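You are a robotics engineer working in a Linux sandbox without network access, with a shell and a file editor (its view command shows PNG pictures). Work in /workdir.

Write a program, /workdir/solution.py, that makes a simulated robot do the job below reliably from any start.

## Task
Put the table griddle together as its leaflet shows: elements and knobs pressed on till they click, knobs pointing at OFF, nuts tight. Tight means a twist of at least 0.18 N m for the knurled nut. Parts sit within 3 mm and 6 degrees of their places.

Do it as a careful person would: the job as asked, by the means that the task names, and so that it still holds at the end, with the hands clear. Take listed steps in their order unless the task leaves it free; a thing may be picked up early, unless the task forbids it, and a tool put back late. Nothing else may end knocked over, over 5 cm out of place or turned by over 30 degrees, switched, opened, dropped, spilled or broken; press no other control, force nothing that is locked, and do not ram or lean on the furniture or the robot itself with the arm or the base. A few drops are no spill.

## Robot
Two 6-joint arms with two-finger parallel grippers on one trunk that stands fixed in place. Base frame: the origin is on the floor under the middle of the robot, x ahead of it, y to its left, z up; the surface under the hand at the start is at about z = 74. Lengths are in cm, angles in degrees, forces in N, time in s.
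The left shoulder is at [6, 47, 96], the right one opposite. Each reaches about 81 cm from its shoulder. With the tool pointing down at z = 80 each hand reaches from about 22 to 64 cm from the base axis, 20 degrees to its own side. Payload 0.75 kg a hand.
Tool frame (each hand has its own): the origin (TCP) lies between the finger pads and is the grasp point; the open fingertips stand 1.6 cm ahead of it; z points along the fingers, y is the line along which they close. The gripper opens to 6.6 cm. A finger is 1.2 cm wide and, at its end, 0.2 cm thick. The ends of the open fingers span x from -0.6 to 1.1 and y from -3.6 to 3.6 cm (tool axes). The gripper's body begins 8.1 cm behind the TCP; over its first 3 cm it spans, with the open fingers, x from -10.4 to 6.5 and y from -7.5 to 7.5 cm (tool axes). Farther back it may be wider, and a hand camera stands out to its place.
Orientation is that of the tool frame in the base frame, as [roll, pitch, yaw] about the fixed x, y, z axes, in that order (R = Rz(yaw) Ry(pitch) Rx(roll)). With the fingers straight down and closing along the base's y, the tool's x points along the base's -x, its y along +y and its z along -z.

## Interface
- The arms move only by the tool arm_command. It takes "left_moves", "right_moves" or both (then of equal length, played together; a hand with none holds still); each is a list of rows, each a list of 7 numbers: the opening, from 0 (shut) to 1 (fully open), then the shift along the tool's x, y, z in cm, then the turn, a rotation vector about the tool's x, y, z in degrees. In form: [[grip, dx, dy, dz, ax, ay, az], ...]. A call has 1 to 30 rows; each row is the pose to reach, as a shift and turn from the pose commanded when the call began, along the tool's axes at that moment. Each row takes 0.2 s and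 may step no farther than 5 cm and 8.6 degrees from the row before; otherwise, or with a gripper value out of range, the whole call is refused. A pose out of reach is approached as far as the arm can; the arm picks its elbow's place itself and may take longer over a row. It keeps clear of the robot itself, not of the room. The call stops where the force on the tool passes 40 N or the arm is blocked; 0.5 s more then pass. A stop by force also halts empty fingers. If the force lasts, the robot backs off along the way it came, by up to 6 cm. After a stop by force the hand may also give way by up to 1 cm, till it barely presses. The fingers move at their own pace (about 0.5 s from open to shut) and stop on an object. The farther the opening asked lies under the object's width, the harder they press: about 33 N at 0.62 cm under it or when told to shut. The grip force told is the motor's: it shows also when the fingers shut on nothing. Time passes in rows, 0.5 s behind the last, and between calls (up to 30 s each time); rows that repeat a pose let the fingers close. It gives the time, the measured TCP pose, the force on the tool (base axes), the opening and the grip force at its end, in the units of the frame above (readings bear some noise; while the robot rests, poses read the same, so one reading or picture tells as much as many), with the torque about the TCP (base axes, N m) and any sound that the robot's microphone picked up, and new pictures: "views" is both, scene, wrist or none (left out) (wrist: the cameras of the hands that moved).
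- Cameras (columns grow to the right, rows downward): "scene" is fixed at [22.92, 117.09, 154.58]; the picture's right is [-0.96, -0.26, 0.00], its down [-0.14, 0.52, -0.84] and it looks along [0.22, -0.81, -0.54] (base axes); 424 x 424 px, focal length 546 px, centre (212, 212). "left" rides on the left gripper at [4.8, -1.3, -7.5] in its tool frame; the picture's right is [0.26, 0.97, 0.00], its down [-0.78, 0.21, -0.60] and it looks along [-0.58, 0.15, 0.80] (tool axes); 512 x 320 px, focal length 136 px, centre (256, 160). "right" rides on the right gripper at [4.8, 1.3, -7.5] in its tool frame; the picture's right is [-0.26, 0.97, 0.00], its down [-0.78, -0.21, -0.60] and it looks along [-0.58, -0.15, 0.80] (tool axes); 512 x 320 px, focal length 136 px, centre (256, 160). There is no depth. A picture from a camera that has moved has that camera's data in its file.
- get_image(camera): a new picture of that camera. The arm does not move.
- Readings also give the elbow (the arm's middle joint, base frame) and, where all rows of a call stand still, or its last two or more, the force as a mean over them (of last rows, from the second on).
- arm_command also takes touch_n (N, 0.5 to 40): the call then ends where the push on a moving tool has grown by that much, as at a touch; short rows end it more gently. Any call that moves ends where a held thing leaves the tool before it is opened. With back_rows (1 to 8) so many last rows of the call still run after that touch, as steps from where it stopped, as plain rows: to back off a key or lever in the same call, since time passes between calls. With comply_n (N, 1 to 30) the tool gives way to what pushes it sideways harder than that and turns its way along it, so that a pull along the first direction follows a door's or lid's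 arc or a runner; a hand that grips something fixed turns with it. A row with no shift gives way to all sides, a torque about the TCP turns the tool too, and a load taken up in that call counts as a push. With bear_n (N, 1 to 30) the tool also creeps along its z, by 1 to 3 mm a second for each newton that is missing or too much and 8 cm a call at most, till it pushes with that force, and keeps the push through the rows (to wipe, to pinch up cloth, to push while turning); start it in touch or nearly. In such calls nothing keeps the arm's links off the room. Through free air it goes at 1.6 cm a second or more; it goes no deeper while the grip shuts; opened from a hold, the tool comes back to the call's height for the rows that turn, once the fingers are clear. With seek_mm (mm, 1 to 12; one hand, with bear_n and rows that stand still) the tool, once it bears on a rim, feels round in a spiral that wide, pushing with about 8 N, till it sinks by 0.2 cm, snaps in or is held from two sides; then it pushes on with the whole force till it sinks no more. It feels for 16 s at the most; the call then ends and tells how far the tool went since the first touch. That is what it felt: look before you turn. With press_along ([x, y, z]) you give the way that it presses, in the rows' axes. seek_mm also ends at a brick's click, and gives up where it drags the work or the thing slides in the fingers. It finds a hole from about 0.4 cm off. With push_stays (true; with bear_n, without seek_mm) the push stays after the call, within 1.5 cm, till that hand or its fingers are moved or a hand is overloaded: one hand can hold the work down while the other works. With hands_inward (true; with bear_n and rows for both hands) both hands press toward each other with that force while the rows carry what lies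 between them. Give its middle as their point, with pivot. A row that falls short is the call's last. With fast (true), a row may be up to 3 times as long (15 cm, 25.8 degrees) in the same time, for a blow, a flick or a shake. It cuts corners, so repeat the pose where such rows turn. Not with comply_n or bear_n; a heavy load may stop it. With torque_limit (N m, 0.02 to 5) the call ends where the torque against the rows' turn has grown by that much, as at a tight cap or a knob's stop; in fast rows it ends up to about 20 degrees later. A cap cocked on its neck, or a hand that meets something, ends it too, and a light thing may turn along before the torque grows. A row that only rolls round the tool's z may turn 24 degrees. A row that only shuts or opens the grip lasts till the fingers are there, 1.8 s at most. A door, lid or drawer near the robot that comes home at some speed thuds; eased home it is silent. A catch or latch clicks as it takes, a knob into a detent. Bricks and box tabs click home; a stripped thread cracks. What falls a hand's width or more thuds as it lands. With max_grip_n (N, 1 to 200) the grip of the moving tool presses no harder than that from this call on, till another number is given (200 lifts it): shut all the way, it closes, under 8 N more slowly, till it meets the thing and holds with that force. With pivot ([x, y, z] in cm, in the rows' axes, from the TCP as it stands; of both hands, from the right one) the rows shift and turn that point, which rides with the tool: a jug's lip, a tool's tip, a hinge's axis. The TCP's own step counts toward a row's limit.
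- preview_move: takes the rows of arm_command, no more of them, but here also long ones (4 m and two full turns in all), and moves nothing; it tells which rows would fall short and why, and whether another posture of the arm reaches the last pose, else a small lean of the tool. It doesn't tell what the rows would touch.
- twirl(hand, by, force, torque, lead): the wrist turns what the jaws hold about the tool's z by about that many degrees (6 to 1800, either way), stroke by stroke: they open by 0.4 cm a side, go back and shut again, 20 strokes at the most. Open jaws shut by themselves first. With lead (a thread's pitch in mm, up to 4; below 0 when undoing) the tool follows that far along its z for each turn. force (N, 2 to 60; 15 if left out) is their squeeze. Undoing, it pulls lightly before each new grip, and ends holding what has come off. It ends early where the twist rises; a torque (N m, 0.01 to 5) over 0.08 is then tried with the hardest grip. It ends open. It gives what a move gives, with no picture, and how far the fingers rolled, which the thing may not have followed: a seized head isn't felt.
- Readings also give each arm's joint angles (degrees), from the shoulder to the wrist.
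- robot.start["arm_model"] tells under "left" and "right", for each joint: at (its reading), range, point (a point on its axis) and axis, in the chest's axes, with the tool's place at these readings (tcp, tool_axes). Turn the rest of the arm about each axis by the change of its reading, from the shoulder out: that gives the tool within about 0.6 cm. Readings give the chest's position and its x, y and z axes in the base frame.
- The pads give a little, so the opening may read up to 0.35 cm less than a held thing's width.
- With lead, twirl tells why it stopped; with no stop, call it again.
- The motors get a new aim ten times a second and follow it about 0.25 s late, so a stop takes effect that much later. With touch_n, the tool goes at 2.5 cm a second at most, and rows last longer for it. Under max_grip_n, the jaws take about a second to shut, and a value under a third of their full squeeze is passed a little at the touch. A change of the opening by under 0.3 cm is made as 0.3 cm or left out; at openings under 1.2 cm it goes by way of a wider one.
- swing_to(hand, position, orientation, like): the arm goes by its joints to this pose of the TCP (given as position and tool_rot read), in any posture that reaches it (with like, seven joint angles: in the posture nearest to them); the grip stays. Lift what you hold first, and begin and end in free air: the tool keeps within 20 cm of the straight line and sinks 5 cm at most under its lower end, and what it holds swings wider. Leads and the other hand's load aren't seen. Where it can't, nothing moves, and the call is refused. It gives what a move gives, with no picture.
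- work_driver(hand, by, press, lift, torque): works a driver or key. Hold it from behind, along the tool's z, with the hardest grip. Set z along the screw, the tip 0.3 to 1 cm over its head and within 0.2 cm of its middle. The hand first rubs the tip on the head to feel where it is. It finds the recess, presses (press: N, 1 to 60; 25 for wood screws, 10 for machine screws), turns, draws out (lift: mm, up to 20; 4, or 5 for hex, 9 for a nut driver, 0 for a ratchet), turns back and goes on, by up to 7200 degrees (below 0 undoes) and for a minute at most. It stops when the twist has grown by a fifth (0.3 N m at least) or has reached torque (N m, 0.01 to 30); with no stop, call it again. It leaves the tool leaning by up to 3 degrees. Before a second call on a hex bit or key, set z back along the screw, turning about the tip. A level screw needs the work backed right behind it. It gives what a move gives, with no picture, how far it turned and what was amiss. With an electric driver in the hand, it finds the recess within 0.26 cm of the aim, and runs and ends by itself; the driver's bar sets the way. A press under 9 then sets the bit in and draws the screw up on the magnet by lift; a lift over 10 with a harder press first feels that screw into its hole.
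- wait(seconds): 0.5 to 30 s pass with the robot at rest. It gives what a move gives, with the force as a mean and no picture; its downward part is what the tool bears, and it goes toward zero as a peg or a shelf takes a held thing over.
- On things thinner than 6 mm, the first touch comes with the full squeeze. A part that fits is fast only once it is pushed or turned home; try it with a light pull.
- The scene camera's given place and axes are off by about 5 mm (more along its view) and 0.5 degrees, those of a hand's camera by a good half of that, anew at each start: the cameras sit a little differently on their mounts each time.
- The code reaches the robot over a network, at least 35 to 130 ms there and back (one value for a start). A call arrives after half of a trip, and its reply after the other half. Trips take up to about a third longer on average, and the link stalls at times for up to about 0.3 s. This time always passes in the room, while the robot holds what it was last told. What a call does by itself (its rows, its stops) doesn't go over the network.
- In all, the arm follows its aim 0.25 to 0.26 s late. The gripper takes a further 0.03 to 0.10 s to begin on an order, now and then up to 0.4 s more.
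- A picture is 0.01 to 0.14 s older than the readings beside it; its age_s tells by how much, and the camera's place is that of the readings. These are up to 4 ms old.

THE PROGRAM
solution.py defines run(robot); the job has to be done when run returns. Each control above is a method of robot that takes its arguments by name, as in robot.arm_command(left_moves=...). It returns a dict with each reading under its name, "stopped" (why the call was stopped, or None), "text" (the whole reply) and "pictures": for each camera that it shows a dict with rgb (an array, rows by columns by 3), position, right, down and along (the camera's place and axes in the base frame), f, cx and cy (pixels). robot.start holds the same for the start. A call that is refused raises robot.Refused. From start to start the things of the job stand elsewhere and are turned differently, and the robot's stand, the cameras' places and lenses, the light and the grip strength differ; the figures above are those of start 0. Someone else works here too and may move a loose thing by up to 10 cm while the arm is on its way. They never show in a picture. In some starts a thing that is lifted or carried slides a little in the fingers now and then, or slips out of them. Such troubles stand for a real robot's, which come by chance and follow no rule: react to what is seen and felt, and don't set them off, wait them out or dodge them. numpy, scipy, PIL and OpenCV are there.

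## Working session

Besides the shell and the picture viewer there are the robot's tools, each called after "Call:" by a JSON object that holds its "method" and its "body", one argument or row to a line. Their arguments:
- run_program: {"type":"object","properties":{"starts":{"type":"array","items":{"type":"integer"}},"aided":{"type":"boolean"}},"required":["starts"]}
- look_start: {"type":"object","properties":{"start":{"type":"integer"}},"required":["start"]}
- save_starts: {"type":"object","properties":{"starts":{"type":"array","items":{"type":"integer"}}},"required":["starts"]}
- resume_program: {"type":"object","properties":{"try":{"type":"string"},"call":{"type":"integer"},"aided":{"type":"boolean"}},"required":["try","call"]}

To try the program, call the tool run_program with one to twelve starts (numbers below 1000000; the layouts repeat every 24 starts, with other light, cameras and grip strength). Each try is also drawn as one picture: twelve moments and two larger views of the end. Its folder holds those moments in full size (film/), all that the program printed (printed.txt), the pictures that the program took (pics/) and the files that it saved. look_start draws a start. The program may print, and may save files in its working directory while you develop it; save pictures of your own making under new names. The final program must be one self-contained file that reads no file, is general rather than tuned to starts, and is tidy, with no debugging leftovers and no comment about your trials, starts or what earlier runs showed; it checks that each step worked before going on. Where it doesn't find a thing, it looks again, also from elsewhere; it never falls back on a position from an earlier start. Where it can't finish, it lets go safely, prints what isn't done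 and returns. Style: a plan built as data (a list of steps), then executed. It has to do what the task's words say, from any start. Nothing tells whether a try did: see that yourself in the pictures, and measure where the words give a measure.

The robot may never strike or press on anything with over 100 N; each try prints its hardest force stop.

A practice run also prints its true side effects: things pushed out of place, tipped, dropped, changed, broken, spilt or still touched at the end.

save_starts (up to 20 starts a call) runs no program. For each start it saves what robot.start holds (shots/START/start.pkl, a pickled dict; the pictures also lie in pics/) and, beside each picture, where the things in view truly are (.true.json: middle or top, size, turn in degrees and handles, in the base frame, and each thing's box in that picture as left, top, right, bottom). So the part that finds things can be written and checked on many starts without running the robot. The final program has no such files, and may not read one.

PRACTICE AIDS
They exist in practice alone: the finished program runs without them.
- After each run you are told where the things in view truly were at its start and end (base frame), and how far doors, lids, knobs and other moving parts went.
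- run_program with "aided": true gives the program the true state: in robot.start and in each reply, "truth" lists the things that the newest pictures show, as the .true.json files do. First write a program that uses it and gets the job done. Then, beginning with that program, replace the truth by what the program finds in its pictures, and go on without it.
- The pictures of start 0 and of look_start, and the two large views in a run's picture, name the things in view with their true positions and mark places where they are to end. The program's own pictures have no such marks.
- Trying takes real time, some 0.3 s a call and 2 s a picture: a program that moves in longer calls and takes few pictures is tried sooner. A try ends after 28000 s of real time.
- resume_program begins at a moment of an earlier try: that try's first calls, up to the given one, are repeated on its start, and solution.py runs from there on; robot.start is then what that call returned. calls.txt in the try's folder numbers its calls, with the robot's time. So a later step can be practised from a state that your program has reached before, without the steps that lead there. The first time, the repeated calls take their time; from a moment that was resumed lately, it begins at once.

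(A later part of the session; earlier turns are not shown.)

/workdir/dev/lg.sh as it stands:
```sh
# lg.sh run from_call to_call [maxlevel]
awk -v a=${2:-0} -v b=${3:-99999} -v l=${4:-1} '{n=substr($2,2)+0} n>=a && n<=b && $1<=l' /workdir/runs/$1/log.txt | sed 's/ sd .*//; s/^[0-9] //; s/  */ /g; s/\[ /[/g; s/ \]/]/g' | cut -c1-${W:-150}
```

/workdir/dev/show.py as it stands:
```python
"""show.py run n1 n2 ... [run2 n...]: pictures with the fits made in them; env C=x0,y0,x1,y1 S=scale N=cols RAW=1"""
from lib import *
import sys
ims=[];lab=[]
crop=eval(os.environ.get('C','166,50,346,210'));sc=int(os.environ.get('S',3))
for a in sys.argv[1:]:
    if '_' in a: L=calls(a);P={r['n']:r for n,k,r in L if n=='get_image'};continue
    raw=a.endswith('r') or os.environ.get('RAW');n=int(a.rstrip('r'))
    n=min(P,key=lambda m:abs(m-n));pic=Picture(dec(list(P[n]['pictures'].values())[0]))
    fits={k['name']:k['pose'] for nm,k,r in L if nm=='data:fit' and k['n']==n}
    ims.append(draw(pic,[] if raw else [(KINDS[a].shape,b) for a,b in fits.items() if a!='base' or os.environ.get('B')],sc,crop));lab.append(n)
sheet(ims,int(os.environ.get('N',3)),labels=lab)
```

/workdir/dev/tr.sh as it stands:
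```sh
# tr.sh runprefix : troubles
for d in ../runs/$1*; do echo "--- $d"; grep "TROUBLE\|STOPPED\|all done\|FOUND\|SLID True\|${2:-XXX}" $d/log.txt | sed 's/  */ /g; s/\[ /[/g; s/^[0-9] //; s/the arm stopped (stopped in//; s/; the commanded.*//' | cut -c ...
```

Call:
{"method": "run_program", "body": {
  "starts": [76,90,91,92,93,94,95,96,97,98,99,100]
}}

```text
start 76: the program ran to its end; ended at 1921 s after 1035 calls; force stops 0; side effects: none; picture: runs/040_start76/film.png
truly, at the start (base frame, cm): griddle base middle [51.2, 10.8, 77.5], turned -92.0 degrees; long splash guard middle [42.8, -27.4, 77.7], turned 2.0 degrees; grease cup middle [28.5, -7.8, 75.4], turned 161.0 degrees; ceramic rest middle [66.3, -23.8, 74.6], turned 3.0 degrees; ribbed plate middle [33.8, 37.5, 75.3], turned -85.0 degrees; lock pin middle [36.6, -9.3, 75.5], turned -134.0 degrees; side handle middle [31.5, 49.1, 74.7], turned -89.0 degrees; short splash guard middle [35.2, -30.9, 77.7], turned 2.0 degrees; ceramic rest middle [61.1, -17.6, 74.6], turned -120.0 degrees; flat plate middle [51.1, 37.0, 75.3], turned -95.0 degrees; lock pin middle [31.1, 12.1, 75.5], turned -84.0 degrees; side handle middle [43.2, 49.7, 74.7], turned -90.0 degrees; short splash guard middle [50.6, -30.3, 77.7], turned 2.0 degrees; heating element middle [32.8, -18.5, 74.7], turned -99.0 degrees; knurled nut middle [61.4, 47.4, 74.6], turned 16.0 degrees; heating element middle [50.6, -17.4, 74.7], turned -80.0 degrees
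truly, at the end (base frame, cm): griddle base middle [54.3, 2.4, 77.5], turned -81.0 degrees; long splash guard middle [63.2, 3.7, 81.5], turned 99.0 degrees; grease cup middle [48.8, -8.5, 79.8], turned 99.0 degrees; ribbed plate middle [55.3, 8.9, 80.5], turned -81.0 degrees; lock pin middle [62.7, -2.7, 79.7], turned 149.0 degrees; side handle middle [53.8, 18.5, 79.1], turned -80.0 degrees; short splash guard middle [54.2, 15.9, 81.5], turned -171.0 degrees; flat plate middle [57.2, -3.5, 80.5], turned -81.0 degrees; lock pin middle [60.7, 9.7, 79.7], turned -79.0 degrees; short splash guard middle [58.3, -10.3, 81.5], turned 9.0 degrees; knurled nut middle [53.8, 18.5, 80.4], turned -47.0 degrees; control knob middle [46.3, 4.9, 81.2], turned -81.0 degrees; control knob middle [47.2, -0.9, 81.2], turned -80.0 degrees; bun base middle [31.5, -47.0, 75.2], turned 90.0 degrees; bun top middle [31.5, -38.6, 75.6], turned 90.0 degrees; bun base middle [39.8, -47.0, 75.2], turned 160.0 degrees
Trying again: the knob is not seen where it should be

start 90: the program ran to its end; ended at 1401 s after 742 calls; force stops 0; side effects: tg pin block was pushed out of place; picture: runs/040_start90/film.png
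truly, at the start (base frame, cm): griddle base middle [55.4, 1.0, 77.5], turned -91.0 degrees; long splash guard middle [45.4, -34.3, 77.7], turned 0.0 degrees; grease cup middle [39.4, 7.8, 75.4], turned -100.0 degrees; ceramic rest middle [68.1, -34.1, 74.6], turned -165.0 degrees; ribbed plate middle [39.4, 27.2, 75.3], turned -82.0 degrees; lock pin middle [28.8, 20.9, 75.5], turned -101.0 degrees; side handle middle [36.9, 38.3, 74.7], turned -83.0 degrees; short splash guard middle [37.7, -37.5, 77.7], turned 0.0 degrees; ceramic rest middle [67.0, -20.0, 74.6], turned -3.0 degrees; flat plate middle [54.8, 27.0, 75.3], turned -89.0 degrees; lock pin middle [37.6, -12.5, 75.5], turned 67.0 degrees; side handle middle [59.9, 38.4, 74.7], turned -89.0 degrees; short splash guard middle [53.1, -37.6, 77.7], turned 0.0 degrees; heating element middle [38.4, -23.1, 74.7], turned -83.0 degrees; knurled nut middle [69.7, 40.4, 74.6], turned -9.0 degrees; heating element middle [52.4, -24.2, 74.7], turned -77.0 degrees
truly, at the end (base frame, cm): griddle base middle [38.8, -9.3, 77.5], turned -90.0 degrees; long splash guard middle [45.4, -34.3, 77.7], turned 0.0 degrees; grease cup middle [61.9, -27.6, 75.4], turned -128.0 degrees; ribbed plate middle [40.9, -3.0, 80.5], turned -90.0 degrees; lock pin middle [45.9, -15.4, 80.6], turned 84.0 degrees; side handle middle [36.9, 38.3, 74.7], turned -83.0 degrees; short splash guard middle [37.7, -37.5, 77.7], turned 0.0 degrees; flat plate middle [40.9, -15.8, 80.5], turned -90.0 degrees; lock pin middle [46.4, -2.9, 79.7], turned -63.0 degrees; side handle middle [59.9, 38.4, 74.7], turned -89.0 degrees; short splash guard middle [53.1, -37.6, 77.7], turned 0.0 degrees; knurled nut middle [69.7, 40.4, 74.6], turned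 -9.0 degrees; knurled nut middle [64.8, 30.8, 74.6], turned 92.0 degrees; control knob middle [50.4, 37.3, 75.2], turned 80.0 degrees; control knob middle [69.8, 33.3, 75.2], turned -111.0 degrees; control knob middle [69.3, -26.5, 75.2], turned 105.0 degrees
Trying again: the lock pin does not sit right
Trying again: the lock pin does not sit right
Stopped, because the lock pin was not found again. Not done: fit a lock pin; fit a side handle; fit a side handle; fit a knurled nut; fit a knurled nut; fit a short guard; fit a short guard; fit a long guard; fit a grease cup; fit a knob; fit a knob; fit a knob; push the base back; put the pin block back

start 91: the program ran to its end; ended at 1961 s after 1018 calls; force stops 0; side effects: tg pin block was pushed out of place; picture: runs/040_start91/film.png
truly, at the start (base frame, cm): griddle base middle [57.1, 5.5, 77.5], turned -92.0 degrees; long splash guard middle [50.4, -30.3, 77.7], turned 2.0 degrees; grease cup middle [33.2, -9.9, 75.4], turned -91.0 degrees; ceramic rest middle [66.6, -18.1, 74.6], turned -20.0 degrees; ribbed plate middle [39.7, 31.8, 75.3], turned -92.0 degrees; lock pin middle [30.3, 30.2, 75.5], turned 56.0 degrees; side handle middle [36.7, 44.1, 74.7], turned -113.0 degrees; short splash guard middle [42.8, -33.7, 77.7], turned 2.0 degrees; ceramic rest middle [58.6, -22.8, 74.6], turned 129.0 degrees; flat plate middle [55.6, 33.1, 75.3], turned -96.0 degrees; lock pin middle [41.0, -4.5, 75.5], turned -17.0 degrees; side handle middle [50.6, 44.3, 74.7], turned -92.0 degrees; short splash guard middle [58.2, -33.3, 77.7], turned 2.0 degrees; heating element middle [37.3, -20.1, 74.7], turned -93.0 degrees; knurled nut middle [61.2, 45.4, 74.6], turned 83.0 degrees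; heating element middle [49.3, -20.3, 74.7], turned -91.0 degrees
truly, at the end (base frame, cm): griddle base middle [39.0, -4.7, 77.5], turned -90.0 degrees; long splash guard middle [48.0, -4.8, 81.5], turned 90.0 degrees; grease cup middle [31.9, -14.8, 79.8], turned -90.0 degrees; ribbed plate middle [41.1, 1.6, 80.5], turned -90.0 degrees; lock pin middle [46.6, 1.5, 79.7], turned -54.0 degrees; side handle middle [41.0, 11.3, 79.1], turned -89.0 degrees; short splash guard middle [40.9, 8.6, 81.5], turned -180.0 degrees; flat plate middle [41.2, -11.2, 80.5], turned -90.0 degrees; lock pin middle [46.7, -11.1, 79.7], turned 14.0 degrees; side handle middle [41.1, -20.7, 79.1], turned 90.0 degrees; short splash guard middle [41.2, -18.1, 81.5], turned 1.0 degrees; knurled nut middle [41.2, -20.7, 80.4], turned -7.0 degrees; control knob middle [31.4, -1.1, 81.2], turned -90.0 degrees; control knob middle [31.5, -6.9, 81.2], turned -90.0 degrees; bun top middle [36.5, -43.6, 75.6], turned 90.0 degrees; bun base middle [36.5, -52.0, 75.2], turned 90.0 degrees
Trying again: the arm stopped (stopped in row 7 (right hand): the held thing left the tool; the commanded pose is now the measured one)
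Trying again: the arm stopped (stopped in row 11 (left hand): the held thing left the tool; the commanded pose is now the measured one)
Stopped, because no grip takes the knob to its place. Not done: fit a knob; push the base back; put the pin block back

start 92: the program ran to its end; ended at 1792 s after 947 calls; force stops 0; side effects: none; picture: runs/040_start92/film.png
truly, at the start (base frame, cm): griddle base middle [56.1, -6.1, 77.5], turned -99.0 degrees; long splash guard middle [53.4, -41.9, 77.7], turned -4.0 degrees; grease cup middle [34.8, -20.2, 75.4], turned -52.0 degrees; ceramic rest middle [59.6, -30.9, 74.6], turned -82.0 degrees; ribbed plate middle [38.8, 22.0, 75.3], turned -91.0 degrees; lock pin middle [30.8, -7.8, 75.5], turned 122.0 degrees; side handle middle [41.1, 33.8, 74.7], turned 58.0 degrees; short splash guard middle [45.4, -44.5, 77.7], turned -4.0 degrees; ceramic rest middle [66.7, -36.0, 74.6], turned -167.0 degrees; flat plate middle [55.2, 22.6, 75.3], turned -89.0 degrees; lock pin middle [32.3, 9.8, 75.5], turned -4.0 degrees; side handle middle [75.6, 29.2, 74.7], turned -97.0 degrees; short splash guard middle [60.8, -45.6, 77.7], turned -4.0 degrees; heating element middle [38.5, -31.4, 74.7], turned -89.0 degrees; knurled nut middle [55.8, 35.7, 74.6], turned 120.0 degrees; heating element middle [51.9, -31.2, 74.7], turned -90.0 degrees
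truly, at the end (base frame, cm): griddle base middle [55.5, -6.0, 77.5], turned -92.0 degrees; long splash guard middle [64.8, -6.3, 81.5], turned 88.0 degrees; grease cup middle [48.1, -15.7, 79.8], turned 88.0 degrees; ribbed plate middle [57.6, 0.3, 80.5], turned -92.0 degrees; lock pin middle [63.2, 0.1, 79.7], turned 76.0 degrees; side handle middle [57.9, 10.1, 79.1], turned 88.0 degrees; short splash guard middle [57.8, 7.3, 81.5], turned 178.0 degrees; flat plate middle [57.3, -12.3, 80.5], turned -92.0 degrees; lock pin middle [62.8, -12.5, 79.7], turned 43.0 degrees; side handle middle [57.1, -22.1, 79.1], turned 89.0 degrees; short splash guard middle [57.1, -19.3, 81.5], turned -2.0 degrees; knurled nut middle [58.0, 10.0, 80.4], turned 63.0 degrees; control knob middle [47.9, -7.8, 81.2], turned -91.0 degrees; control knob middle [48.2, 3.7, 81.2], turned -91.0 degrees; control knob middle [48.1, -2.0, 81.2], turned -92.0 degrees; bun top middle [36.6, -53.6, 75.6], turned 90.0 degrees
Trying again: the grease cup does not sit right

start 93: the program ran to its end; ended at 1758 s after 903 calls; force stops 0; side effects: none; picture: runs/040_start93/film.png
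truly, at the start (base frame, cm): griddle base middle [54.3, 0.8, 77.5], turned -87.0 degrees; long splash guard middle [48.2, -37.4, 77.7], turned -3.0 degrees; grease cup middle [34.9, -16.5, 75.4], turned 110.0 degrees; ceramic rest middle [60.3, -27.3, 74.6], turned -102.0 degrees; ribbed plate middle [38.8, 27.0, 75.3], turned -91.0 degrees; lock pin middle [39.4, -0.8, 75.5], turned 91.0 degrees; side handle middle [34.7, 39.5, 74.7], turned -138.0 degrees; short splash guard middle [40.4, -40.3, 77.7], turned -3.0 degrees; ceramic rest middle [71.1, -39.1, 74.6], turned 150.0 degrees; flat plate middle [54.8, 27.0, 75.3], turned -89.0 degrees; lock pin middle [39.8, 7.6, 75.5], turned 178.0 degrees; side handle middle [48.6, 38.8, 74.7], turned -82.0 degrees; short splash guard middle [55.7, -41.0, 77.7], turned -3.0 degrees; heating element middle [38.4, -28.0, 74.7], turned 173.0 degrees; knurled nut middle [63.6, 41.0, 74.6], turned -72.0 degrees; heating element middle [50.6, -27.4, 74.7], turned -91.0 degrees
truly, at the end (base frame, cm): griddle base middle [53.7, 0.5, 77.5], turned -76.0 degrees; long splash guard middle [62.7, 2.6, 81.5], turned -76.0 degrees; grease cup middle [49.1, -10.8, 79.8], turned 104.0 degrees; ribbed plate middle [54.1, 7.1, 80.5], turned -76.0 degrees; lock pin middle [62.5, -3.9, 79.7], turned -10.0 degrees; side handle middle [51.8, 16.6, 79.1], turned -76.0 degrees; short splash guard middle [52.4, 14.1, 81.5], turned -166.0 degrees; flat plate middle [57.1, -5.1, 80.5], turned -76.0 degrees; lock pin middle [59.5, 8.3, 79.7], turned 115.0 degrees; short splash guard middle [58.8, -12.0, 81.5], turned 14.0 degrees; knurled nut middle [51.9, 16.5, 80.4], turned -167.0 degrees; control knob middle [46.9, -3.3, 81.2],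 turned -76.0 degrees; bun top middle [36.5, -48.6, 75.6], turned 90.0 degrees; bun base middle [36.5, -57.0, 75.2], turned 90.0 degrees; bun top middle [44.8, -48.6, 75.6], turned 140.0 degrees; bun base middle [44.8, -57.0, 75.2], turned 160.0 degrees

start 94: the program ran to its end; ended at 1817 s after 969 calls; force stops 0; side effects: none; picture: runs/040_start94/film.png
truly, at the start (base frame, cm): griddle base middle [52.1, 0.7, 77.5], turned -96.0 degrees; long splash guard middle [42.0, -37.8, 77.7], turned -1.0 degrees; grease cup middle [33.9, -14.3, 75.4], turned 158.0 degrees; ceramic rest middle [71.4, -22.0, 74.6], turned 102.0 degrees; ribbed plate middle [33.4, 28.2, 75.3], turned -88.0 degrees; lock pin middle [35.8, 4.5, 75.5], turned -140.0 degrees; side handle middle [31.4, 39.7, 74.7], turned -97.0 degrees; short splash guard middle [34.3, -40.9, 77.7], turned -1.0 degrees; ceramic rest middle [60.7, -26.6, 74.6], turned -86.0 degrees; flat plate middle [50.0, 28.1, 75.3], turned -96.0 degrees; lock pin middle [26.3, -18.1, 75.5], turned -13.0 degrees; side handle middle [46.1, 38.5, 74.7], turned -90.0 degrees; short splash guard middle [49.7, -41.1, 77.7], turned -1.0 degrees; heating element middle [32.4, -29.1, 74.7], turned -97.0 degrees; knurled nut middle [54.9, 39.7, 74.6], turned 159.0 degrees; heating element middle [51.0, -28.1, 74.7], turned -103.0 degrees
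truly, at the end (base frame, cm): griddle base middle [52.4, -1.8, 77.5], turned -83.0 degrees; long splash guard middle [61.3, -0.8, 81.5], turned 97.0 degrees; grease cup middle [46.5, -12.5, 79.8], turned 97.0 degrees; ribbed plate middle [53.6, 4.7, 80.5], turned -83.0 degrees; lock pin middle [59.1, 5.3, 79.7], turned -173.0 degrees; side handle middle [52.5, 14.3, 79.1], turned -83.0 degrees; short splash guard middle [52.8, 11.7, 81.5], turned -173.0 degrees; flat plate middle [55.1, -7.9, 80.5], turned -83.0 degrees; lock pin middle [60.6, -7.2, 79.7], turned 5.0 degrees; short splash guard middle [55.9, -14.7, 81.5], turned 7.0 degrees; knurled nut middle [52.5, 14.3, 80.4], turned 59.0 degrees; control knob middle [44.5, 1.0, 81.2], turned -84.0 degrees; control knob middle [43.8, 6.8, 81.2], turned -83.0 degrees; control knob middle [45.1, -4.8, 81.2], turned -84.0 degrees; bun top middle [31.6, -48.6, 75.6], turned 90.0 degrees; bun top middle [39.9, -48.6, 75.6], turned 140.0 degrees
Trying again: the grease cup does not sit right

start 95: the program ran to its end; ended at 1863 s after 977 calls; force stops 0; side effects: none; picture: runs/040_start95/film.png
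truly, at the start (base frame, cm): griddle base middle [53.4, -1.3, 77.5], turned -90.0 degrees; long splash guard middle [45.5, -36.5, 77.7], turned 6.0 degrees; grease cup middle [38.5, -4.3, 75.4], turned -20.0 degrees; ceramic rest middle [70.2, -28.6, 74.6], turned 103.0 degrees; ribbed plate middle [32.4, 27.4, 75.3], turned -91.0 degrees; lock pin middle [40.4, -9.8, 75.5], turned 163.0 degrees; side handle middle [32.3, 40.0, 74.7], turned -95.0 degrees; short splash guard middle [38.2, -40.5, 77.7], turned 6.0 degrees; ceramic rest middle [52.9, -24.6, 74.6], turned -152.0 degrees; flat plate middle [48.7, 26.0, 75.3], turned -106.0 degrees; lock pin middle [35.8, 2.2, 75.5], turned 156.0 degrees; side handle middle [64.0, 37.7, 74.7], turned -69.0 degrees; short splash guard middle [53.5, -38.9, 77.7], turned 6.0 degrees; heating element middle [30.2, -25.9, 74.7], turned 4.0 degrees; knurled nut middle [54.1, 39.0, 74.6], turned -121.0 degrees; heating element middle [42.7, -25.9, 74.7], turned -95.0 degrees
truly, at the end (base frame, cm): griddle base middle [52.5, -1.2, 77.5], turned -86.0 degrees; long splash guard middle [61.7, -0.6, 81.5], turned 94.0 degrees; grease cup middle [46.0, -11.6, 79.8], turned 94.0 degrees; ribbed plate middle [54.0, 5.2, 80.5], turned -86.0 degrees; lock pin middle [60.4, -7.0, 79.7], turned -114.0 degrees; side handle middle [53.4, 14.9, 79.1], turned -86.0 degrees; short splash guard middle [53.5, 12.2, 81.5], turned -176.0 degrees; flat plate middle [54.9, -7.4, 80.5], turned -86.0 degrees; lock pin middle [59.5, 5.6, 79.7], turned 124.0 degrees; side handle middle [55.6, -17.1, 79.1], turned 94.0 degrees; short splash guard middle [55.4, -14.5, 81.5], turned 4.0 degrees; knurled nut middle [55.6, -17.0, 80.4], turned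 138.0 degrees; control knob middle [44.7, 2.0, 81.2], turned -87.0 degrees; control knob middle [44.3, 7.7, 81.2], turned -86.0 degrees; control knob middle [45.1, -3.8, 81.2], turned -86.0 degrees; bun top middle [31.5, -48.6, 75.6], turned 90.0 degrees
Trying again: the grease cup does not sit right

start 96: the program ran to its end; ended at 1908 s after 997 calls; force stops 0; side effects: none; picture: runs/040_start96/film.png
truly, at the start (base frame, cm): griddle base middle [54.6, 4.5, 77.5], turned -93.0 degrees; long splash guard middle [44.6, -33.0, 77.7], turned 0.0 degrees; grease cup middle [34.1, -10.5, 75.4], turned -49.0 degrees; ceramic rest middle [60.4, -23.4, 74.6], turned -99.0 degrees; ribbed plate middle [40.1, 30.3, 75.3], turned -90.0 degrees; lock pin middle [30.9, -19.2, 75.5], turned -19.0 degrees; side handle middle [36.7, 42.8, 74.7], turned 61.0 degrees; short splash guard middle [36.9, -36.2, 77.7], turned 0.0 degrees; ceramic rest middle [67.8, -20.8, 74.6], turned 11.0 degrees; flat plate middle [54.3, 34.0, 75.3], turned -88.0 degrees; lock pin middle [39.9, 2.9, 75.5], turned -12.0 degrees; side handle middle [78.0, 41.8, 74.7], turned 113.0 degrees; short splash guard middle [52.3, -36.2, 77.7], turned 0.0 degrees; heating element middle [39.1, -22.0, 74.7], turned -89.0 degrees; knurled nut middle [64.1, 40.1, 74.6], turned -107.0 degrees; heating element middle [51.3, -24.0, 74.7], turned -97.0 degrees
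truly, at the end (base frame, cm): griddle base middle [55.2, -1.1, 77.5], turned -80.0 degrees; long splash guard middle [64.3, 0.4, 81.5], turned 100.0 degrees; grease cup middle [49.9, -12.1, 79.8], turned -80.0 degrees; ribbed plate middle [56.1, 5.4, 80.5], turned -80.0 degrees; lock pin middle [61.5, 6.3, 79.7], turned 145.0 degrees; side handle middle [54.5, 15.0, 79.1], turned 100.0 degrees; short splash guard middle [54.9, 12.2, 81.5], turned -170.0 degrees; flat plate middle [58.2, -7.0, 80.5], turned -80.0 degrees; lock pin middle [63.6, -6.1, 79.7], turned -89.0 degrees; side handle middle [59.9, -16.6, 79.1], turned -80.0 degrees; short splash guard middle [59.4, -13.9, 81.5], turned 9.0 degrees; knurled nut middle [59.9, -16.5, 80.4], turned -106.0 degrees; control knob middle [47.1, 1.2, 81.2], turned -81.0 degrees; control knob middle [46.1, 7.0, 81.2], turned -80.0 degrees; control knob middle [48.1, -4.5, 81.2], turned -80.0 degrees; bun top middle [36.6, -43.6, 75.6], turned 90.0 degrees

start 97: the program ran to its end; ended at 2048 s after 1085 calls; force stops 1, the hardest at 40 N; side effects: none; picture: runs/040_start97/film.png
truly, at the start (base frame, cm): griddle base middle [54.1, 1.5, 77.5], turned 92.0 degrees; long splash guard middle [46.4, -37.5, 77.7], turned 0.0 degrees; grease cup middle [39.4, -8.8, 75.4], turned 108.0 degrees; ceramic rest middle [69.2, -37.9, 74.6], turned -3.0 degrees; ribbed plate middle [33.0, 26.5, 75.3], turned -94.0 degrees; lock pin middle [30.8, -18.2, 75.5], turned 145.0 degrees; side handle middle [34.2, 37.8, 74.7], turned 84.0 degrees; short splash guard middle [38.7, -40.6, 77.7], turned 0.0 degrees; ceramic rest middle [63.3, -28.2, 74.6], turned -63.0 degrees; flat plate middle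 [47.9, 27.7, 75.3], turned -90.0 degrees; lock pin middle [28.3, 16.5, 75.5], turned 101.0 degrees; side handle middle [47.2, 40.6, 74.7], turned -84.0 degrees; short splash guard middle [54.1, -40.7, 77.7], turned 0.0 degrees; heating element middle [31.6, -27.1, 74.7], turned -84.0 degrees; knurled nut middle [55.6, 37.9, 74.6], turned -85.0 degrees; heating element middle [50.4, -27.8, 74.7], turned -55.0 degrees
truly, at the end (base frame, cm): griddle base middle [54.5, -0.1, 77.5], turned 103.0 degrees; long splash guard middle [45.8, -2.2, 81.5], turned 103.0 degrees; grease cup middle [59.1, 11.1, 79.8], turned -77.0 degrees; ribbed plate middle [53.9, -6.7, 80.5], turned 103.0 degrees; side handle middle [49.0, 15.0, 79.1], turned -78.0 degrees; short splash guard middle [49.5, 12.3, 81.5], turned 13.0 degrees; flat plate middle [51.1, 5.5, 80.5], turned 103.0 degrees; side handle middle [56.1, -16.2, 79.1], turned 103.0 degrees; short splash guard middle [55.4, -13.5, 81.5], turned 13.0 degrees; knurled nut middle [49.0, 15.0, 80.4], turned -175.0 degrees; knurled nut middle [56.1, -16.2, 80.4], turned -125.0 degrees; control knob middle [64.0, -7.7, 81.2], turned 102.0 degrees; control knob middle [62.7, -2.0, 81.2], turned 103.0 degrees; control knob middle [61.4, 3.6, 81.2], turned 103.0 degrees; bun top middle [31.5, -48.6, 75.6], turned 90.0 degrees; bun base middle [31.5, -57.0, 75.2], turned 90.0 degrees
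Trying again: the fingers missed the knob
Trying again: the knob is not seen where it should be
Trying again: the arm stopped (stopped in row 4 (right hand): the force on the tool passed its limit at 40 N (the readings are from after the stop); the commanded pose is now the measured one)

start 98: the program ran to its end; ended at 1813 s after 997 calls; force stops 0; side effects: none; picture: runs/040_start98/film.png
truly, at the start (base frame, cm): griddle base middle [53.0, -0.5, 77.5], turned -86.0 degrees; long splash guard middle [44.0, -37.9, 77.7], turned 1.0 degrees; grease cup middle [30.2, -17.5, 75.4], turned 128.0 degrees; ceramic rest middle [62.5, -24.4, 74.6], turned 140.0 degrees; ribbed plate middle [33.5, 25.6, 75.3], turned -84.0 degrees; lock pin middle [37.6, -22.6, 75.5], turned 143.0 degrees; side handle middle [32.1, 39.6, 74.7], turned -122.0 degrees; short splash guard middle [36.4, -41.3, 77.7], turned 1.0 degrees; ceramic rest middle [75.0, -30.2, 74.6], turned 141.0 degrees; flat plate middle [50.6, 27.8, 75.3], turned -86.0 degrees; lock pin middle [37.1, 7.8, 75.5], turned 47.0 degrees; side handle middle [46.5, 37.6, 74.7], turned -91.0 degrees; short splash guard middle [51.8, -41.0, 77.7], turned 1.0 degrees; heating element middle [29.9, -27.4, 74.7], turned 0.0 degrees; knurled nut middle [57.8, 41.6, 74.6], turned 160.0 degrees; heating element middle [47.3, -29.2, 74.7], turned -98.0 degrees
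truly, at the end (base frame, cm): griddle base middle [52.5, -0.9, 77.5], turned -75.0 degrees; long splash guard middle [61.2, 1.4, 81.5], turned -75.0 degrees; grease cup middle [48.2, -12.4, 79.8], turned 105.0 degrees; ribbed plate middle [52.7, 5.7, 80.5], turned -75.0 degrees; lock pin middle [61.4, -5.1, 79.7], turned 153.0 degrees; side handle middle [50.2, 15.0, 79.1], turned -74.0 degrees; short splash guard middle [50.9, 12.4, 81.5], turned -165.0 degrees; flat plate middle [56.1, -6.5, 80.5], turned -75.0 degrees; lock pin middle [58.1, 7.1, 79.7], turned 60.0 degrees; side handle middle [58.8, -15.8, 79.1], turned -75.0 degrees; short splash guard middle [57.9, -13.1, 81.5], turned 15.0 degrees; knurled nut middle [50.2, 15.1, 80.4], turned 82.0 degrees; control knob middle [44.2, 0.6, 81.2], turned -75.0 degrees; control knob middle [42.7, 6.2, 81.2], turned -75.0 degrees; control knob middle [45.8, -4.9, 81.2], turned -75.0 degrees; bun top middle [31.5, -48.6, 75.6], turned 90.0 degrees

start 99: the program ran to its end; ended at 2038 s after 1093 calls; force stops 1, the hardest at 40 N; side effects: none; picture: runs/040_start99/film.png
truly, at the start (base frame, cm): griddle base middle [54.7, -11.6, 77.5], turned 90.0 degrees; long splash guard middle [40.1, -45.5, 77.7], turned -4.0 degrees; grease cup middle [34.0, -26.7, 75.4], turned -61.0 degrees; ceramic rest middle [64.4, -32.5, 74.6], turned 17.0 degrees; ribbed plate middle [37.8, 16.2, 75.3], turned -167.0 degrees; lock pin middle [36.3, 0.6, 75.5], turned -153.0 degrees; side handle middle [36.4, 28.3, 74.7], turned -94.0 degrees; short splash guard middle [32.2, -48.1, 77.7], turned -4.0 degrees; ceramic rest middle [72.0, -41.3, 74.6], turned 84.0 degrees; flat plate middle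 [53.8, 15.9, 75.3], turned 180.0 degrees; lock pin middle [27.1, -1.4, 75.5], turned -99.0 degrees; side handle middle [48.4, 28.9, 74.7], turned 78.0 degrees; short splash guard middle [47.5, -49.3, 77.7], turned -4.0 degrees; heating element middle [32.7, -36.4, 74.7], turned -90.0 degrees; knurled nut middle [67.6, 31.8, 74.6], turned 43.0 degrees; heating element middle [45.5, -36.4, 74.7], turned -90.0 degrees
truly, at the end (base frame, cm): griddle base middle [54.6, -11.6, 77.5], turned 89.0 degrees; long splash guard middle [45.6, -11.4, 81.5], turned 89.0 degrees; grease cup middle [61.7, -1.8, 79.8], turned -91.0 degrees; ribbed plate middle [52.4, -17.9, 80.5], turned 89.0 degrees; side handle middle [52.7, 4.4, 79.1], turned -90.0 degrees; short splash guard middle [52.6, 1.6, 81.5], turned -1.0 degrees; flat plate middle [52.5, -5.3, 80.5], turned 89.0 degrees; short splash guard middle [52.3, -24.8, 81.5], turned -1.0 degrees; knurled nut middle [52.8, 4.4, 80.4], turned 32.0 degrees; control knob middle [62.0, -21.2, 81.2], turned 89.0 degrees; control knob middle [62.1, -15.4, 81.2], turned 89.0 degrees; control knob middle [62.2, -9.6, 81.2], turned 90.0 degrees; bun top middle [31.5, -58.6, 75.6], turned 90.0 degrees; guard rack middle [39.8, -47.1, 75.1], turned -95.0 degrees; bun top middle [39.8, -58.6, 75.6], turned 140.0 degrees; bun base middle [31.5, -67.0, 75.2], turned 90.0 degrees
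Trying again: the knob is not seen where it should be
Trying again: the arm stopped (stopped in row 2 (right hand): the force on the tool passed its limit at 40 N (the readings are from after the stop); the commanded pose is now the measured one)

start 100: the program ran to its end; ended at 1858 s after 1025 calls; force stops 0; side effects: none; picture: runs/040_start100/film.png
truly, at the start (base frame, cm): griddle base middle [51.2, 10.8, 77.5], turned -92.0 degrees; long splash guard middle [42.8, -27.4, 77.7], turned 2.0 degrees; grease cup middle [28.5, -7.8, 75.4], turned 161.0 degrees; ceramic rest middle [66.3, -23.8, 74.6], turned 3.0 degrees; ribbed plate middle [33.8, 37.5, 75.3], turned -85.0 degrees; lock pin middle [36.6, -9.3, 75.5], turned -134.0 degrees; side handle middle [31.4, 49.1, 74.7], turned -89.0 degrees; short splash guard middle [35.3, -30.9, 77.7], turned 2.0 degrees; ceramic rest middle [61.1, -17.6, 74.6], turned -120.0 degrees; flat plate middle [51.1, 37.0, 75.3], turned -95.0 degrees; lock pin middle [31.1, 12.1, 75.5], turned -84.0 degrees; side handle middle [43.2, 49.7, 74.7], turned -90.0 degrees; short splash guard middle [50.6, -30.3, 77.7], turned 2.0 degrees; heating element middle [32.8, -18.5, 74.7], turned -99.0 degrees; knurled nut middle [61.4, 47.4, 74.6], turned 16.0 degrees; heating element middle [50.6, -17.4, 74.7], turned -80.0 degrees
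truly, at the end (base frame, cm): griddle base middle [54.0, 3.0, 77.5], turned -79.0 degrees; long splash guard middle [63.1, 4.7, 81.5], turned 101.0 degrees; grease cup middle [48.9, -8.1, 79.8], turned 101.0 degrees; ribbed plate middle [54.7, 9.5, 80.5], turned -79.0 degrees; lock pin middle [62.5, -1.8, 79.7], turned 148.0 degrees; short splash guard middle [53.3, 16.4, 81.5], turned -169.0 degrees; flat plate middle [57.1, -2.8, 80.5], turned -79.0 degrees; short splash guard middle [58.5, -9.9, 81.5], turned 11.0 degrees; control knob middle [45.9, 5.1, 81.2], turned -79.0 degrees; control knob middle [44.7, 10.8, 81.2], turned -80.0 degrees; control knob middle [47.0, -0.6, 81.2], turned -79.0 degrees; bun base middle [31.6, -47.0, 75.2], turned 90.0 degrees; bun top middle [31.6, -38.6, 75.6], turned 90.0 degrees; bun base middle [39.9, -47.0, 75.2], turned 160.0 degrees; bun top middle [39.9, -38.6, 75.6], turned 140.0 degrees; dip pot middle [32.0, -62.8, 75.5], turned 90.0 degrees
Trying again: the ceramic rest is not seen where it should be
```

```bash
cd /workdir/dev; n=$(grep "== step 9" ../runs/040_start90/log.txt | sed 's/^0 \[\([0-9]*\) .*/\1/'); W=175 sh lg.sh 040_start90 $n 700 1 | head -70
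```

```text
[425 763s] CHECK ribbed plate seated 0.75 astray 0.77 share 0.88 [-0.13 -0.06 0.12] [0.15 -0.41 0.03] True
[425 763s] == step 9 cpu 70.8
[425 763s] choose 0.04 [(3.6, 'left')]
[425 763s] pick flat plate left [54.95 27.42 74.] lean 36.0 skew None opening 1.9 [-10.1 39.84 99.05 -51.88 47. -60.63]
[433 780s] gripped 0.64 of 0.6 [0.01 0.02 -0.1 -0.05 -0.08 -0.06]
[439 792s] SLID False 0.8 0.88 1.32 [-0.26 0.05 0.38 -0.99 0.57 -0.71]
[440 796s] peck 0 offset [0. 0.] at [-0.2 -0.18 0.93 -0.47 0.51 0.35] sunk -0.33 of 0.42
[441 799s] peck 1 offset [-0.05 0.05] at [-0.19 -0.18 0.92 -0.67 0.51 0.35] sunk -0.32 of 0.4
[442 802s] peck 2 offset [0.01 -0.1] at [0.05 -0.14 0.92 -0.57 0.35 0.47] sunk -0.32 of 0.38
[443 806s] peck 3 offset [0.08 0.1] at [0.04 -0.15 0.91 -1.07 0.36 0.47] sunk -0.31 of 0.36
[444 809s] peck 4 offset [-0.14 -0.03] at [-0.16 -0.17 0.94 -1.27 0.2 0.39] sunk -0.34 of 0.34
[447 816s] peck 5 offset [0.14 -0.09] at [0.05 -0.12 0.42 -0.54 -0.27 -0.7] sunk 0.18 of 0.32
[448 819s] peck 6 offset [-0.05 0.17] at [-0.06 0.07 0.69 -0.95 -0.75 -0.33] sunk -0.09 of 0.3
[449 823s] peck 7 offset [-0.09 -0.17] at [-0.05 -0.05 0.93 -0.93 0.21 0.35] sunk -0.33 of 0.29
[450 826s] peck 8 offset [0.19 0.07] at [0. -0.05 0.94 -1.13 0.14 0.21] sunk -0.34 of 0.28
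[451 830s] peck 9 offset [-0.2 0.08] at [-0.52 -0.2 0.98 -1.13 0.22 -0.14] sunk -0.38 of 0.28
[454 836s] peck 10 offset [0.1 -0.21] at [0.15 -0.18 0.48 -0.78 -0.33 -0.38] sunk 0.12 of 0.27
[455 840s] peck 11 offset [0.07 0.23] at [-0.07 0.05 0.69 -0.98 -0.33 -0.57] sunk -0.09 of 0.26
[456 843s] peck 12 offset [-0.22 -0.13] at [0. 0. 0.52 -0.88 -0.33 -0.47] sunk 0.08 of 0.26
[457 846s] peck 13 offset [0.25 -0.06] at [0.12 -0.04 0.5 -0.68 -0.33 -0.38] sunk 0.1 of 0.25
[458 850s] peck 14 offset [-0.16 0.22] at [-0.03 0.08 0.49 -0.98 -0.25 -0.43] sunk 0.11 of 0.25
[461 856s] peck 15 offset [-0.04 -0.28] at [0.05 -0.09 0.56 -0.63 -0.29 -0.36] sunk 0.04 of 0.24
[462 860s] peck 16 offset [0.22 0.19] at [0.12 0.21 0.59 -0.73 -0.37 -0.5] sunk 0.01 of 0.23
[463 863s] peck 17 offset [-0.3 0.01] at [0.02 0.28 0.58 -0.73 -0.21 -0.11] sunk 0.02 of 0.23
[464 866s] peck 18 offset [0.22 -0.22] at [0.28 -0.14 0.34 -0.55 -0.61 -0.83] sunk 0.26 of 0.22
[467 872s] snug [-0.05 -0.23 0.2 -0.42 0.35 -0.44] [4.1 4. 10.2]
[469 877s] sink 3 [0.14 -0.25 0.2 -0.72 0.12 -0.36] drop 0 [-7.4 16.6 11.5]
[474 882s] CHECK flat plate seated 0.85 astray 0.85 share 0.79 [0.05 -0.05 0.19] [-0.07 0.21 -0.01] True
[474 882s] == step 10 cpu 73.19
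[474 882s] choose 0.41 [(1.4, 'left'), (0.6, 'right')]
[474 882s] pick lock pin right [31.43 -27.24 74.] lean 12.0 skew None opening 2.86 [32.67 16.19 133.6 20.46 25.6 -66.35]
[481 898s] gripped 1.46 of 1.56 [0.16 0.13 0.06 0.09 0.27 0.41]
[489 915s] peck 0 offset [0. 0.] at [-0.06 0.02 0.77 -0.07 -0.06 0.25] sunk 0.93 of 0.62
[491 920s] sink 3 [-0.06 0.03 0.17 -0.03 0.27 0.48] drop 0 [-1.2 -2. 5.2]
[496 925s] CHECK lock pin seated 0.62 astray 0.65 share 0.71 [-0.01 0.04 0.24] [1.83 3.97 1.28] True
[496 925s] == step 11 cpu 74.57
[496 925s] choose 0.02 [(8.5, 'left'), (7.9, 'left')]
[496 925s] pick lock pin left [28.99 21.19 74.] lean 30.0 skew None opening 2.86 [-32.48 27.68 117.54 -37.08 51.58 137.64]
[503 942s] gripped 1.46 of 1.56 [-0.01 -0.13 -0.05 -0.07 0.21 0.09]
[505 944s] set down lock pin [38.29 -11.6 79.8] 83.68
[510 955s] landed [0.02 0.01 0.13]
[515 960s] choose 0.02 [(0.0, 'right')]
[515 960s] pick lock pin right [38.47 -11.62 79.8] lean 0.0 skew None opening 2.86 [47.73 34.17 84.12 -1.87 63.56 4.42]
[523 977s] gripped 1.46 of 1.56 [0.01 0.01 -0.02 -0.11 -0.01 0.09]
[530 989s] peck 0 offset [0. 0.] at [0.26 0.21 1.81 0.26 -0.43 0.14] sunk -0.11 of 0.62
[531 992s] peck 1 offset [-0.05 0.05] at [0.1 0.12 1.69 0.35 -0.6 -0.09] sunk 0.01 of 0.6
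[532 996s] peck 2 offset [0.01 -0.1] at [0.09 0. 1.67 0.3 -0.52 -0.09] sunk 0.03 of 0.58
[533 999s] peck 3 offset [0.08 0.1] at [0.15 0.07 1.61 0.31 -0.74 -0.09] sunk 0.09 of 0.56
[534 1003s] peck 4 offset [-0.14 -0.03] at [-0.06 -0.1 1.46 0.29 -0.31 0.1] sunk 0.24 of 0.54
[536 1005s] SLID False 0.61 0.69 2.47 [-0.04 -0.02 -0. -0.9 13.09 -0.05]
[537 1009s] peck 5 offset [0.14 -0.09] at [0.07 -0.12 1.59 0.37 -0.4 0.02] sunk 0.11 of 0.52
[538 1012s] peck 6 offset [-0.05 0.17] at [-0.04 0.2 1.45 0.38 -0.37 -0.17] sunk 0.25 of 0.5
[539 1016s] peck 7 offset [-0.09 -0.17] at [-0.24 -0.24 1.22 0.09 -0.09 -0.09] sunk 0.48 of 0.48
[540 1020s] peck 8 offset [0.19 0.07] at [0.18 0.04 1.18 0.14 -0.18 0.03] sunk 0.52 of 0.46
[542 1024s] sink 3 [0.4 0.13 -0.06 0.17 -0.07 0.2] drop 0 [2.5 1.5 12.]
[547 1030s] CHECK lock pin seated 0.44 astray 0.56 share 0.72 [0.22 -0.42 0.23] [-3.93 0.36 -0.36] False
[549 1032s] CHECK lock pin seated 0.41 astray 0.48 share 0.67 [0.06 -0.12 0.53] [0.45 -1.72 1.66] False
[551 1036s] CHECK lock pin seated 0.39 astray 0.47 share 0.66 [0.06 -0.26 0.48] [-0.92 -3.16 1.83] False
[553 1042s] CHECK lock pin seated 0.48 astray 0.49 share 0.67 [0.18 -0.22 0.44] [-3.02 -2.93 1.75] False
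[553 1042s] TROUBLE the lock pin does not sit right
[569 1075s] examine [(0.54, 47.2, -15.2, 81.1, 180), (0.49, 47.4, -15.4, 81.0, 129), (0.5, 47.0, -15.2, 81.7, 0), (0.52, 47.1, -15.2, 80.3, 20), (0.54, 46.8, -15.4, 80.6, 90),
[593 1116s] examine [(0.58, 47.5, -15.6, 80.6, 90), (0.57, 47.5, -15.5, 80.3, 76), (0.49, 47.0, -15.2, 81.7, 0), (0.48, 47.1, -15.3, 80.4, 15), (0.48, 47.2, -15.3, 81.1, 180),
[593 1116s] FOUND lock pin [48.49 -17.27 80.61] 90.01 
[593 1116s] choose 0.02 [(2.8, 'right')]
[593 1116s] pick lock pin right [48.49 -17.27 80.58] lean 54.0 skew None opening 2.86 [51.12 52.98 60.15 -35.58 84.43 -58.8]
[599 1133s] gripped 1.41 of 1.56 [0.06 -0.04 0.29 -0.44 0.03 -0.18]
[606 1147s] peck 0 offset [0. 0.] at [0.01 -0.09 0.7 -0.16 -0.11 0.33] sunk 1.0 of 0.62
[608 1152s] sink 3 [0.36 -0.02 0.18 0.71 -1.04 -0.31] drop 0 [-0.5 -1.7 4.8]
[613 1158s] CHECK lock pin seated 0.39 astray 0.61 share 0.62 [-0.44 -0.41 0.12] [-6.54 -2.28 -0.26] False
[615 1162s] CHECK lock pin seated 0.42 astray 0.49 share 0.66 [0.15 -0.26 0.99] [1.69 -2.75 -0.54] False
```

```bash
cd /workdir/dev; grep -H "CHECK grease" ../runs/040*/log.txt | sed 's/  */ /g; s/\[ /[/g; s/..\/runs\/040_start//; s/\/log.txt:0//; s/CHECK grease cup//' | cut -c1-150;  W=170 sh tr.sh 040_start91; W=170 sh tr.sh 040_start97
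```

```text
100 [879 1613s]  seated 0.76 astray 0.76 share 0.74 [0.06 0.05 -0.12] [-0.6 0.28 0.17] True
76 [883 1668s]  seated 0.66 astray 0.7 share 0.74 [0.04 0.06 -0.14] [1.26 1.83 0.57] True
91 [951 1832s]  seated 0.87 astray 0.88 share 0.66 [0.02 -0.12 -0.07] [0.56 0.37 0.33] True
92 [772 1462s]  seated 0.53 astray 0.64 share 0.75 [-0.05 0.42 0.23] [-11.09 2.31 -1.43] False
92 [774 1466s]  seated 0.47 astray 0.62 share 0.75 [-0.11 0.48 0.75] [-7.81 7. 0.15] False
92 [776 1469s]  seated 0.41 astray 0.67 share 0.8 [-0.03 0.33 0.52] [-17.34 2.77 0.41] False
92 [778 1475s]  seated 0.39 astray 0.66 share 0.77 [0.01 0.34 0.44] [-16.96 1.26 0.18] False
92 [811 1542s]  seated 0.74 astray 0.76 share 0.75 [-0.08 0.05 -0.16] [1.71 0.31 -0.59] True
93 [780 1532s]  seated 0.77 astray 0.78 share 0.75 [0.06 -0. -0.13] [-0.54 -0. -0.12] True
94 [780 1476s]  seated 0.42 astray 0.49 share 0.78 [-0.04 0.28 0.28] [-5.98 -1.5 -0.29] False
94 [782 1479s]  seated 0.38 astray 0.51 share 0.77 [-0.02 0.48 0.34] [-11.78 -3.28 -0.72] False
94 [784 1482s]  seated 0.41 astray 0.51 share 1.0 [0. 0.6 0.41] [-13.09 -1.65 0.56] False
94 [786 1488s]  seated 0.42 astray 0.47 share 1.0 [-0.01 0.62 0.46] [-12.94 -0.33 -0.44] False
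94 [813 1540s]  seated 0.91 astray 0.93 share 1.0 [-0.01 0.02 -0.2 ] [0.19 0.37 -0.2 ] True
95 [809 1567s]  seated 0.39 astray 0.44 share 0.75 [0.04 0.21 0.47] [-10. 1.74 1.04] False
95 [811 1570s]  seated 0.33 astray 0.7 share 0.76 [0.09 0.49 0.38] [-19.64 -1.45 -0.29] False
95 [813 1574s]  seated 0.45 astray 0.7 share 1.0 [0.07 0.27 0.38] [-20.14 -0.97 -0.15] False
95 [815 1580s]  seated 0.39 astray 0.61 share 1.0 [0.05 0.28 0.35] [-22.45 -0.62 -0.32] False
95 [843 1636s]  seated 0.84 astray 0.84 share 0.76 [0.08 0.08 -0.08] [-0.61 -1.23 0.09] True
96 [847 1651s]  seated 0.68 astray 0.71 share 0.74 [0.05 0.07 -0.2 ] [-0.5 -0.52 -0.79] True
97 [831 1588s]  seated 0.61 astray 0.67 share 0.75 [0.06 -0.16 -0.28] [1.39 0.07 0.06] True
98 [825 1515s]  seated 0.82 astray 0.84 share 0.75 [0.05 -0.07 -0.08] [-1.9 0.14 0.63] True
99 [865 1629s]  seated 0.7 astray 0.74 share 0.74 [0. 0.03 -0.25] [-1.25 0.68 -0.23] True
--- ../runs/040_start91
[372 634s] TROUBLE  row 7 (right hand): the held thing left the tool
[387 661s] FOUND heating element [53.48 -20.04 74.05] 0.01 
[960 1850s] TROUBLE  row 11 (left hand): the held thing left the tool
[975 1878s] FOUND knob [40.07 12.85 76.23] 0.03 
[986 1904s] SLID True 0.66 0.79 1.85 [-0.02 0.06 0.37 -0.13 -1.32 -0.5 ]
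[1017 1957s] STOPPED no grip takes the knob to its place
--- ../runs/040_start97
[902 1703s] TROUBLE the fingers missed the knob
[916 1733s] FOUND knob [34.67 0.88 79.78] 0.04 
[919 1746s] TROUBLE the knob is not seen where it should be
[930 1771s] FOUND knob [34.65 0.89 79.76] 0.02 
[1003 1909s] TROUBLE  row 4 (right hand): the force on the tool passed its limit at 40 N (the readings are from after the stop)
[1084 2043s] == all done, cpu 129.14
```

```bash
cd /workdir/dev; W=150 sh lg.sh 040_start90 523 546 2 | grep "measure"; C=176,40,336,200 S=3 N=3 python show.py 040_start90 520 526 529 536 547 549r 551r 613r 615r
```

```text
[525 979s] measure lock pin q 0.74 share 0.43 surprise 1.35 [-0.05 0.09 0.02 1. 1.4 -0.]
[527 982s] measure lock pin q 0.8 share 0.38 surprise 1.63 [0.03 0.03 -0.04 -1.1 -1.73 -0.]
[527 982s] measure base q 0.82 share 0.2 surprise 0.48 [-0.05 -0.02 0.04 0.04 -0.1 -0.]
[529 985s] measure lock pin q 0.77 share 0.38 surprise 1.55 [0.01 0.02 -0.05 -1.09 -1.63 -0.]
[529 985s] measure base q 0.84 share 0.17 surprise 0.66 [0.01 0. 0.06 -0.03 -0.15 -0.11]
[536 1005s] measure lock pin q 0.61 share 0.4 surprise 3.4 [-0.29 0.29 0.09 2.7 3.13 -0.]
[536 1005s] measure base q 0.83 share 0.17 surprise 0.7 [0.03 0.03 0.06 -0.01 -0.14 0.07]
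```

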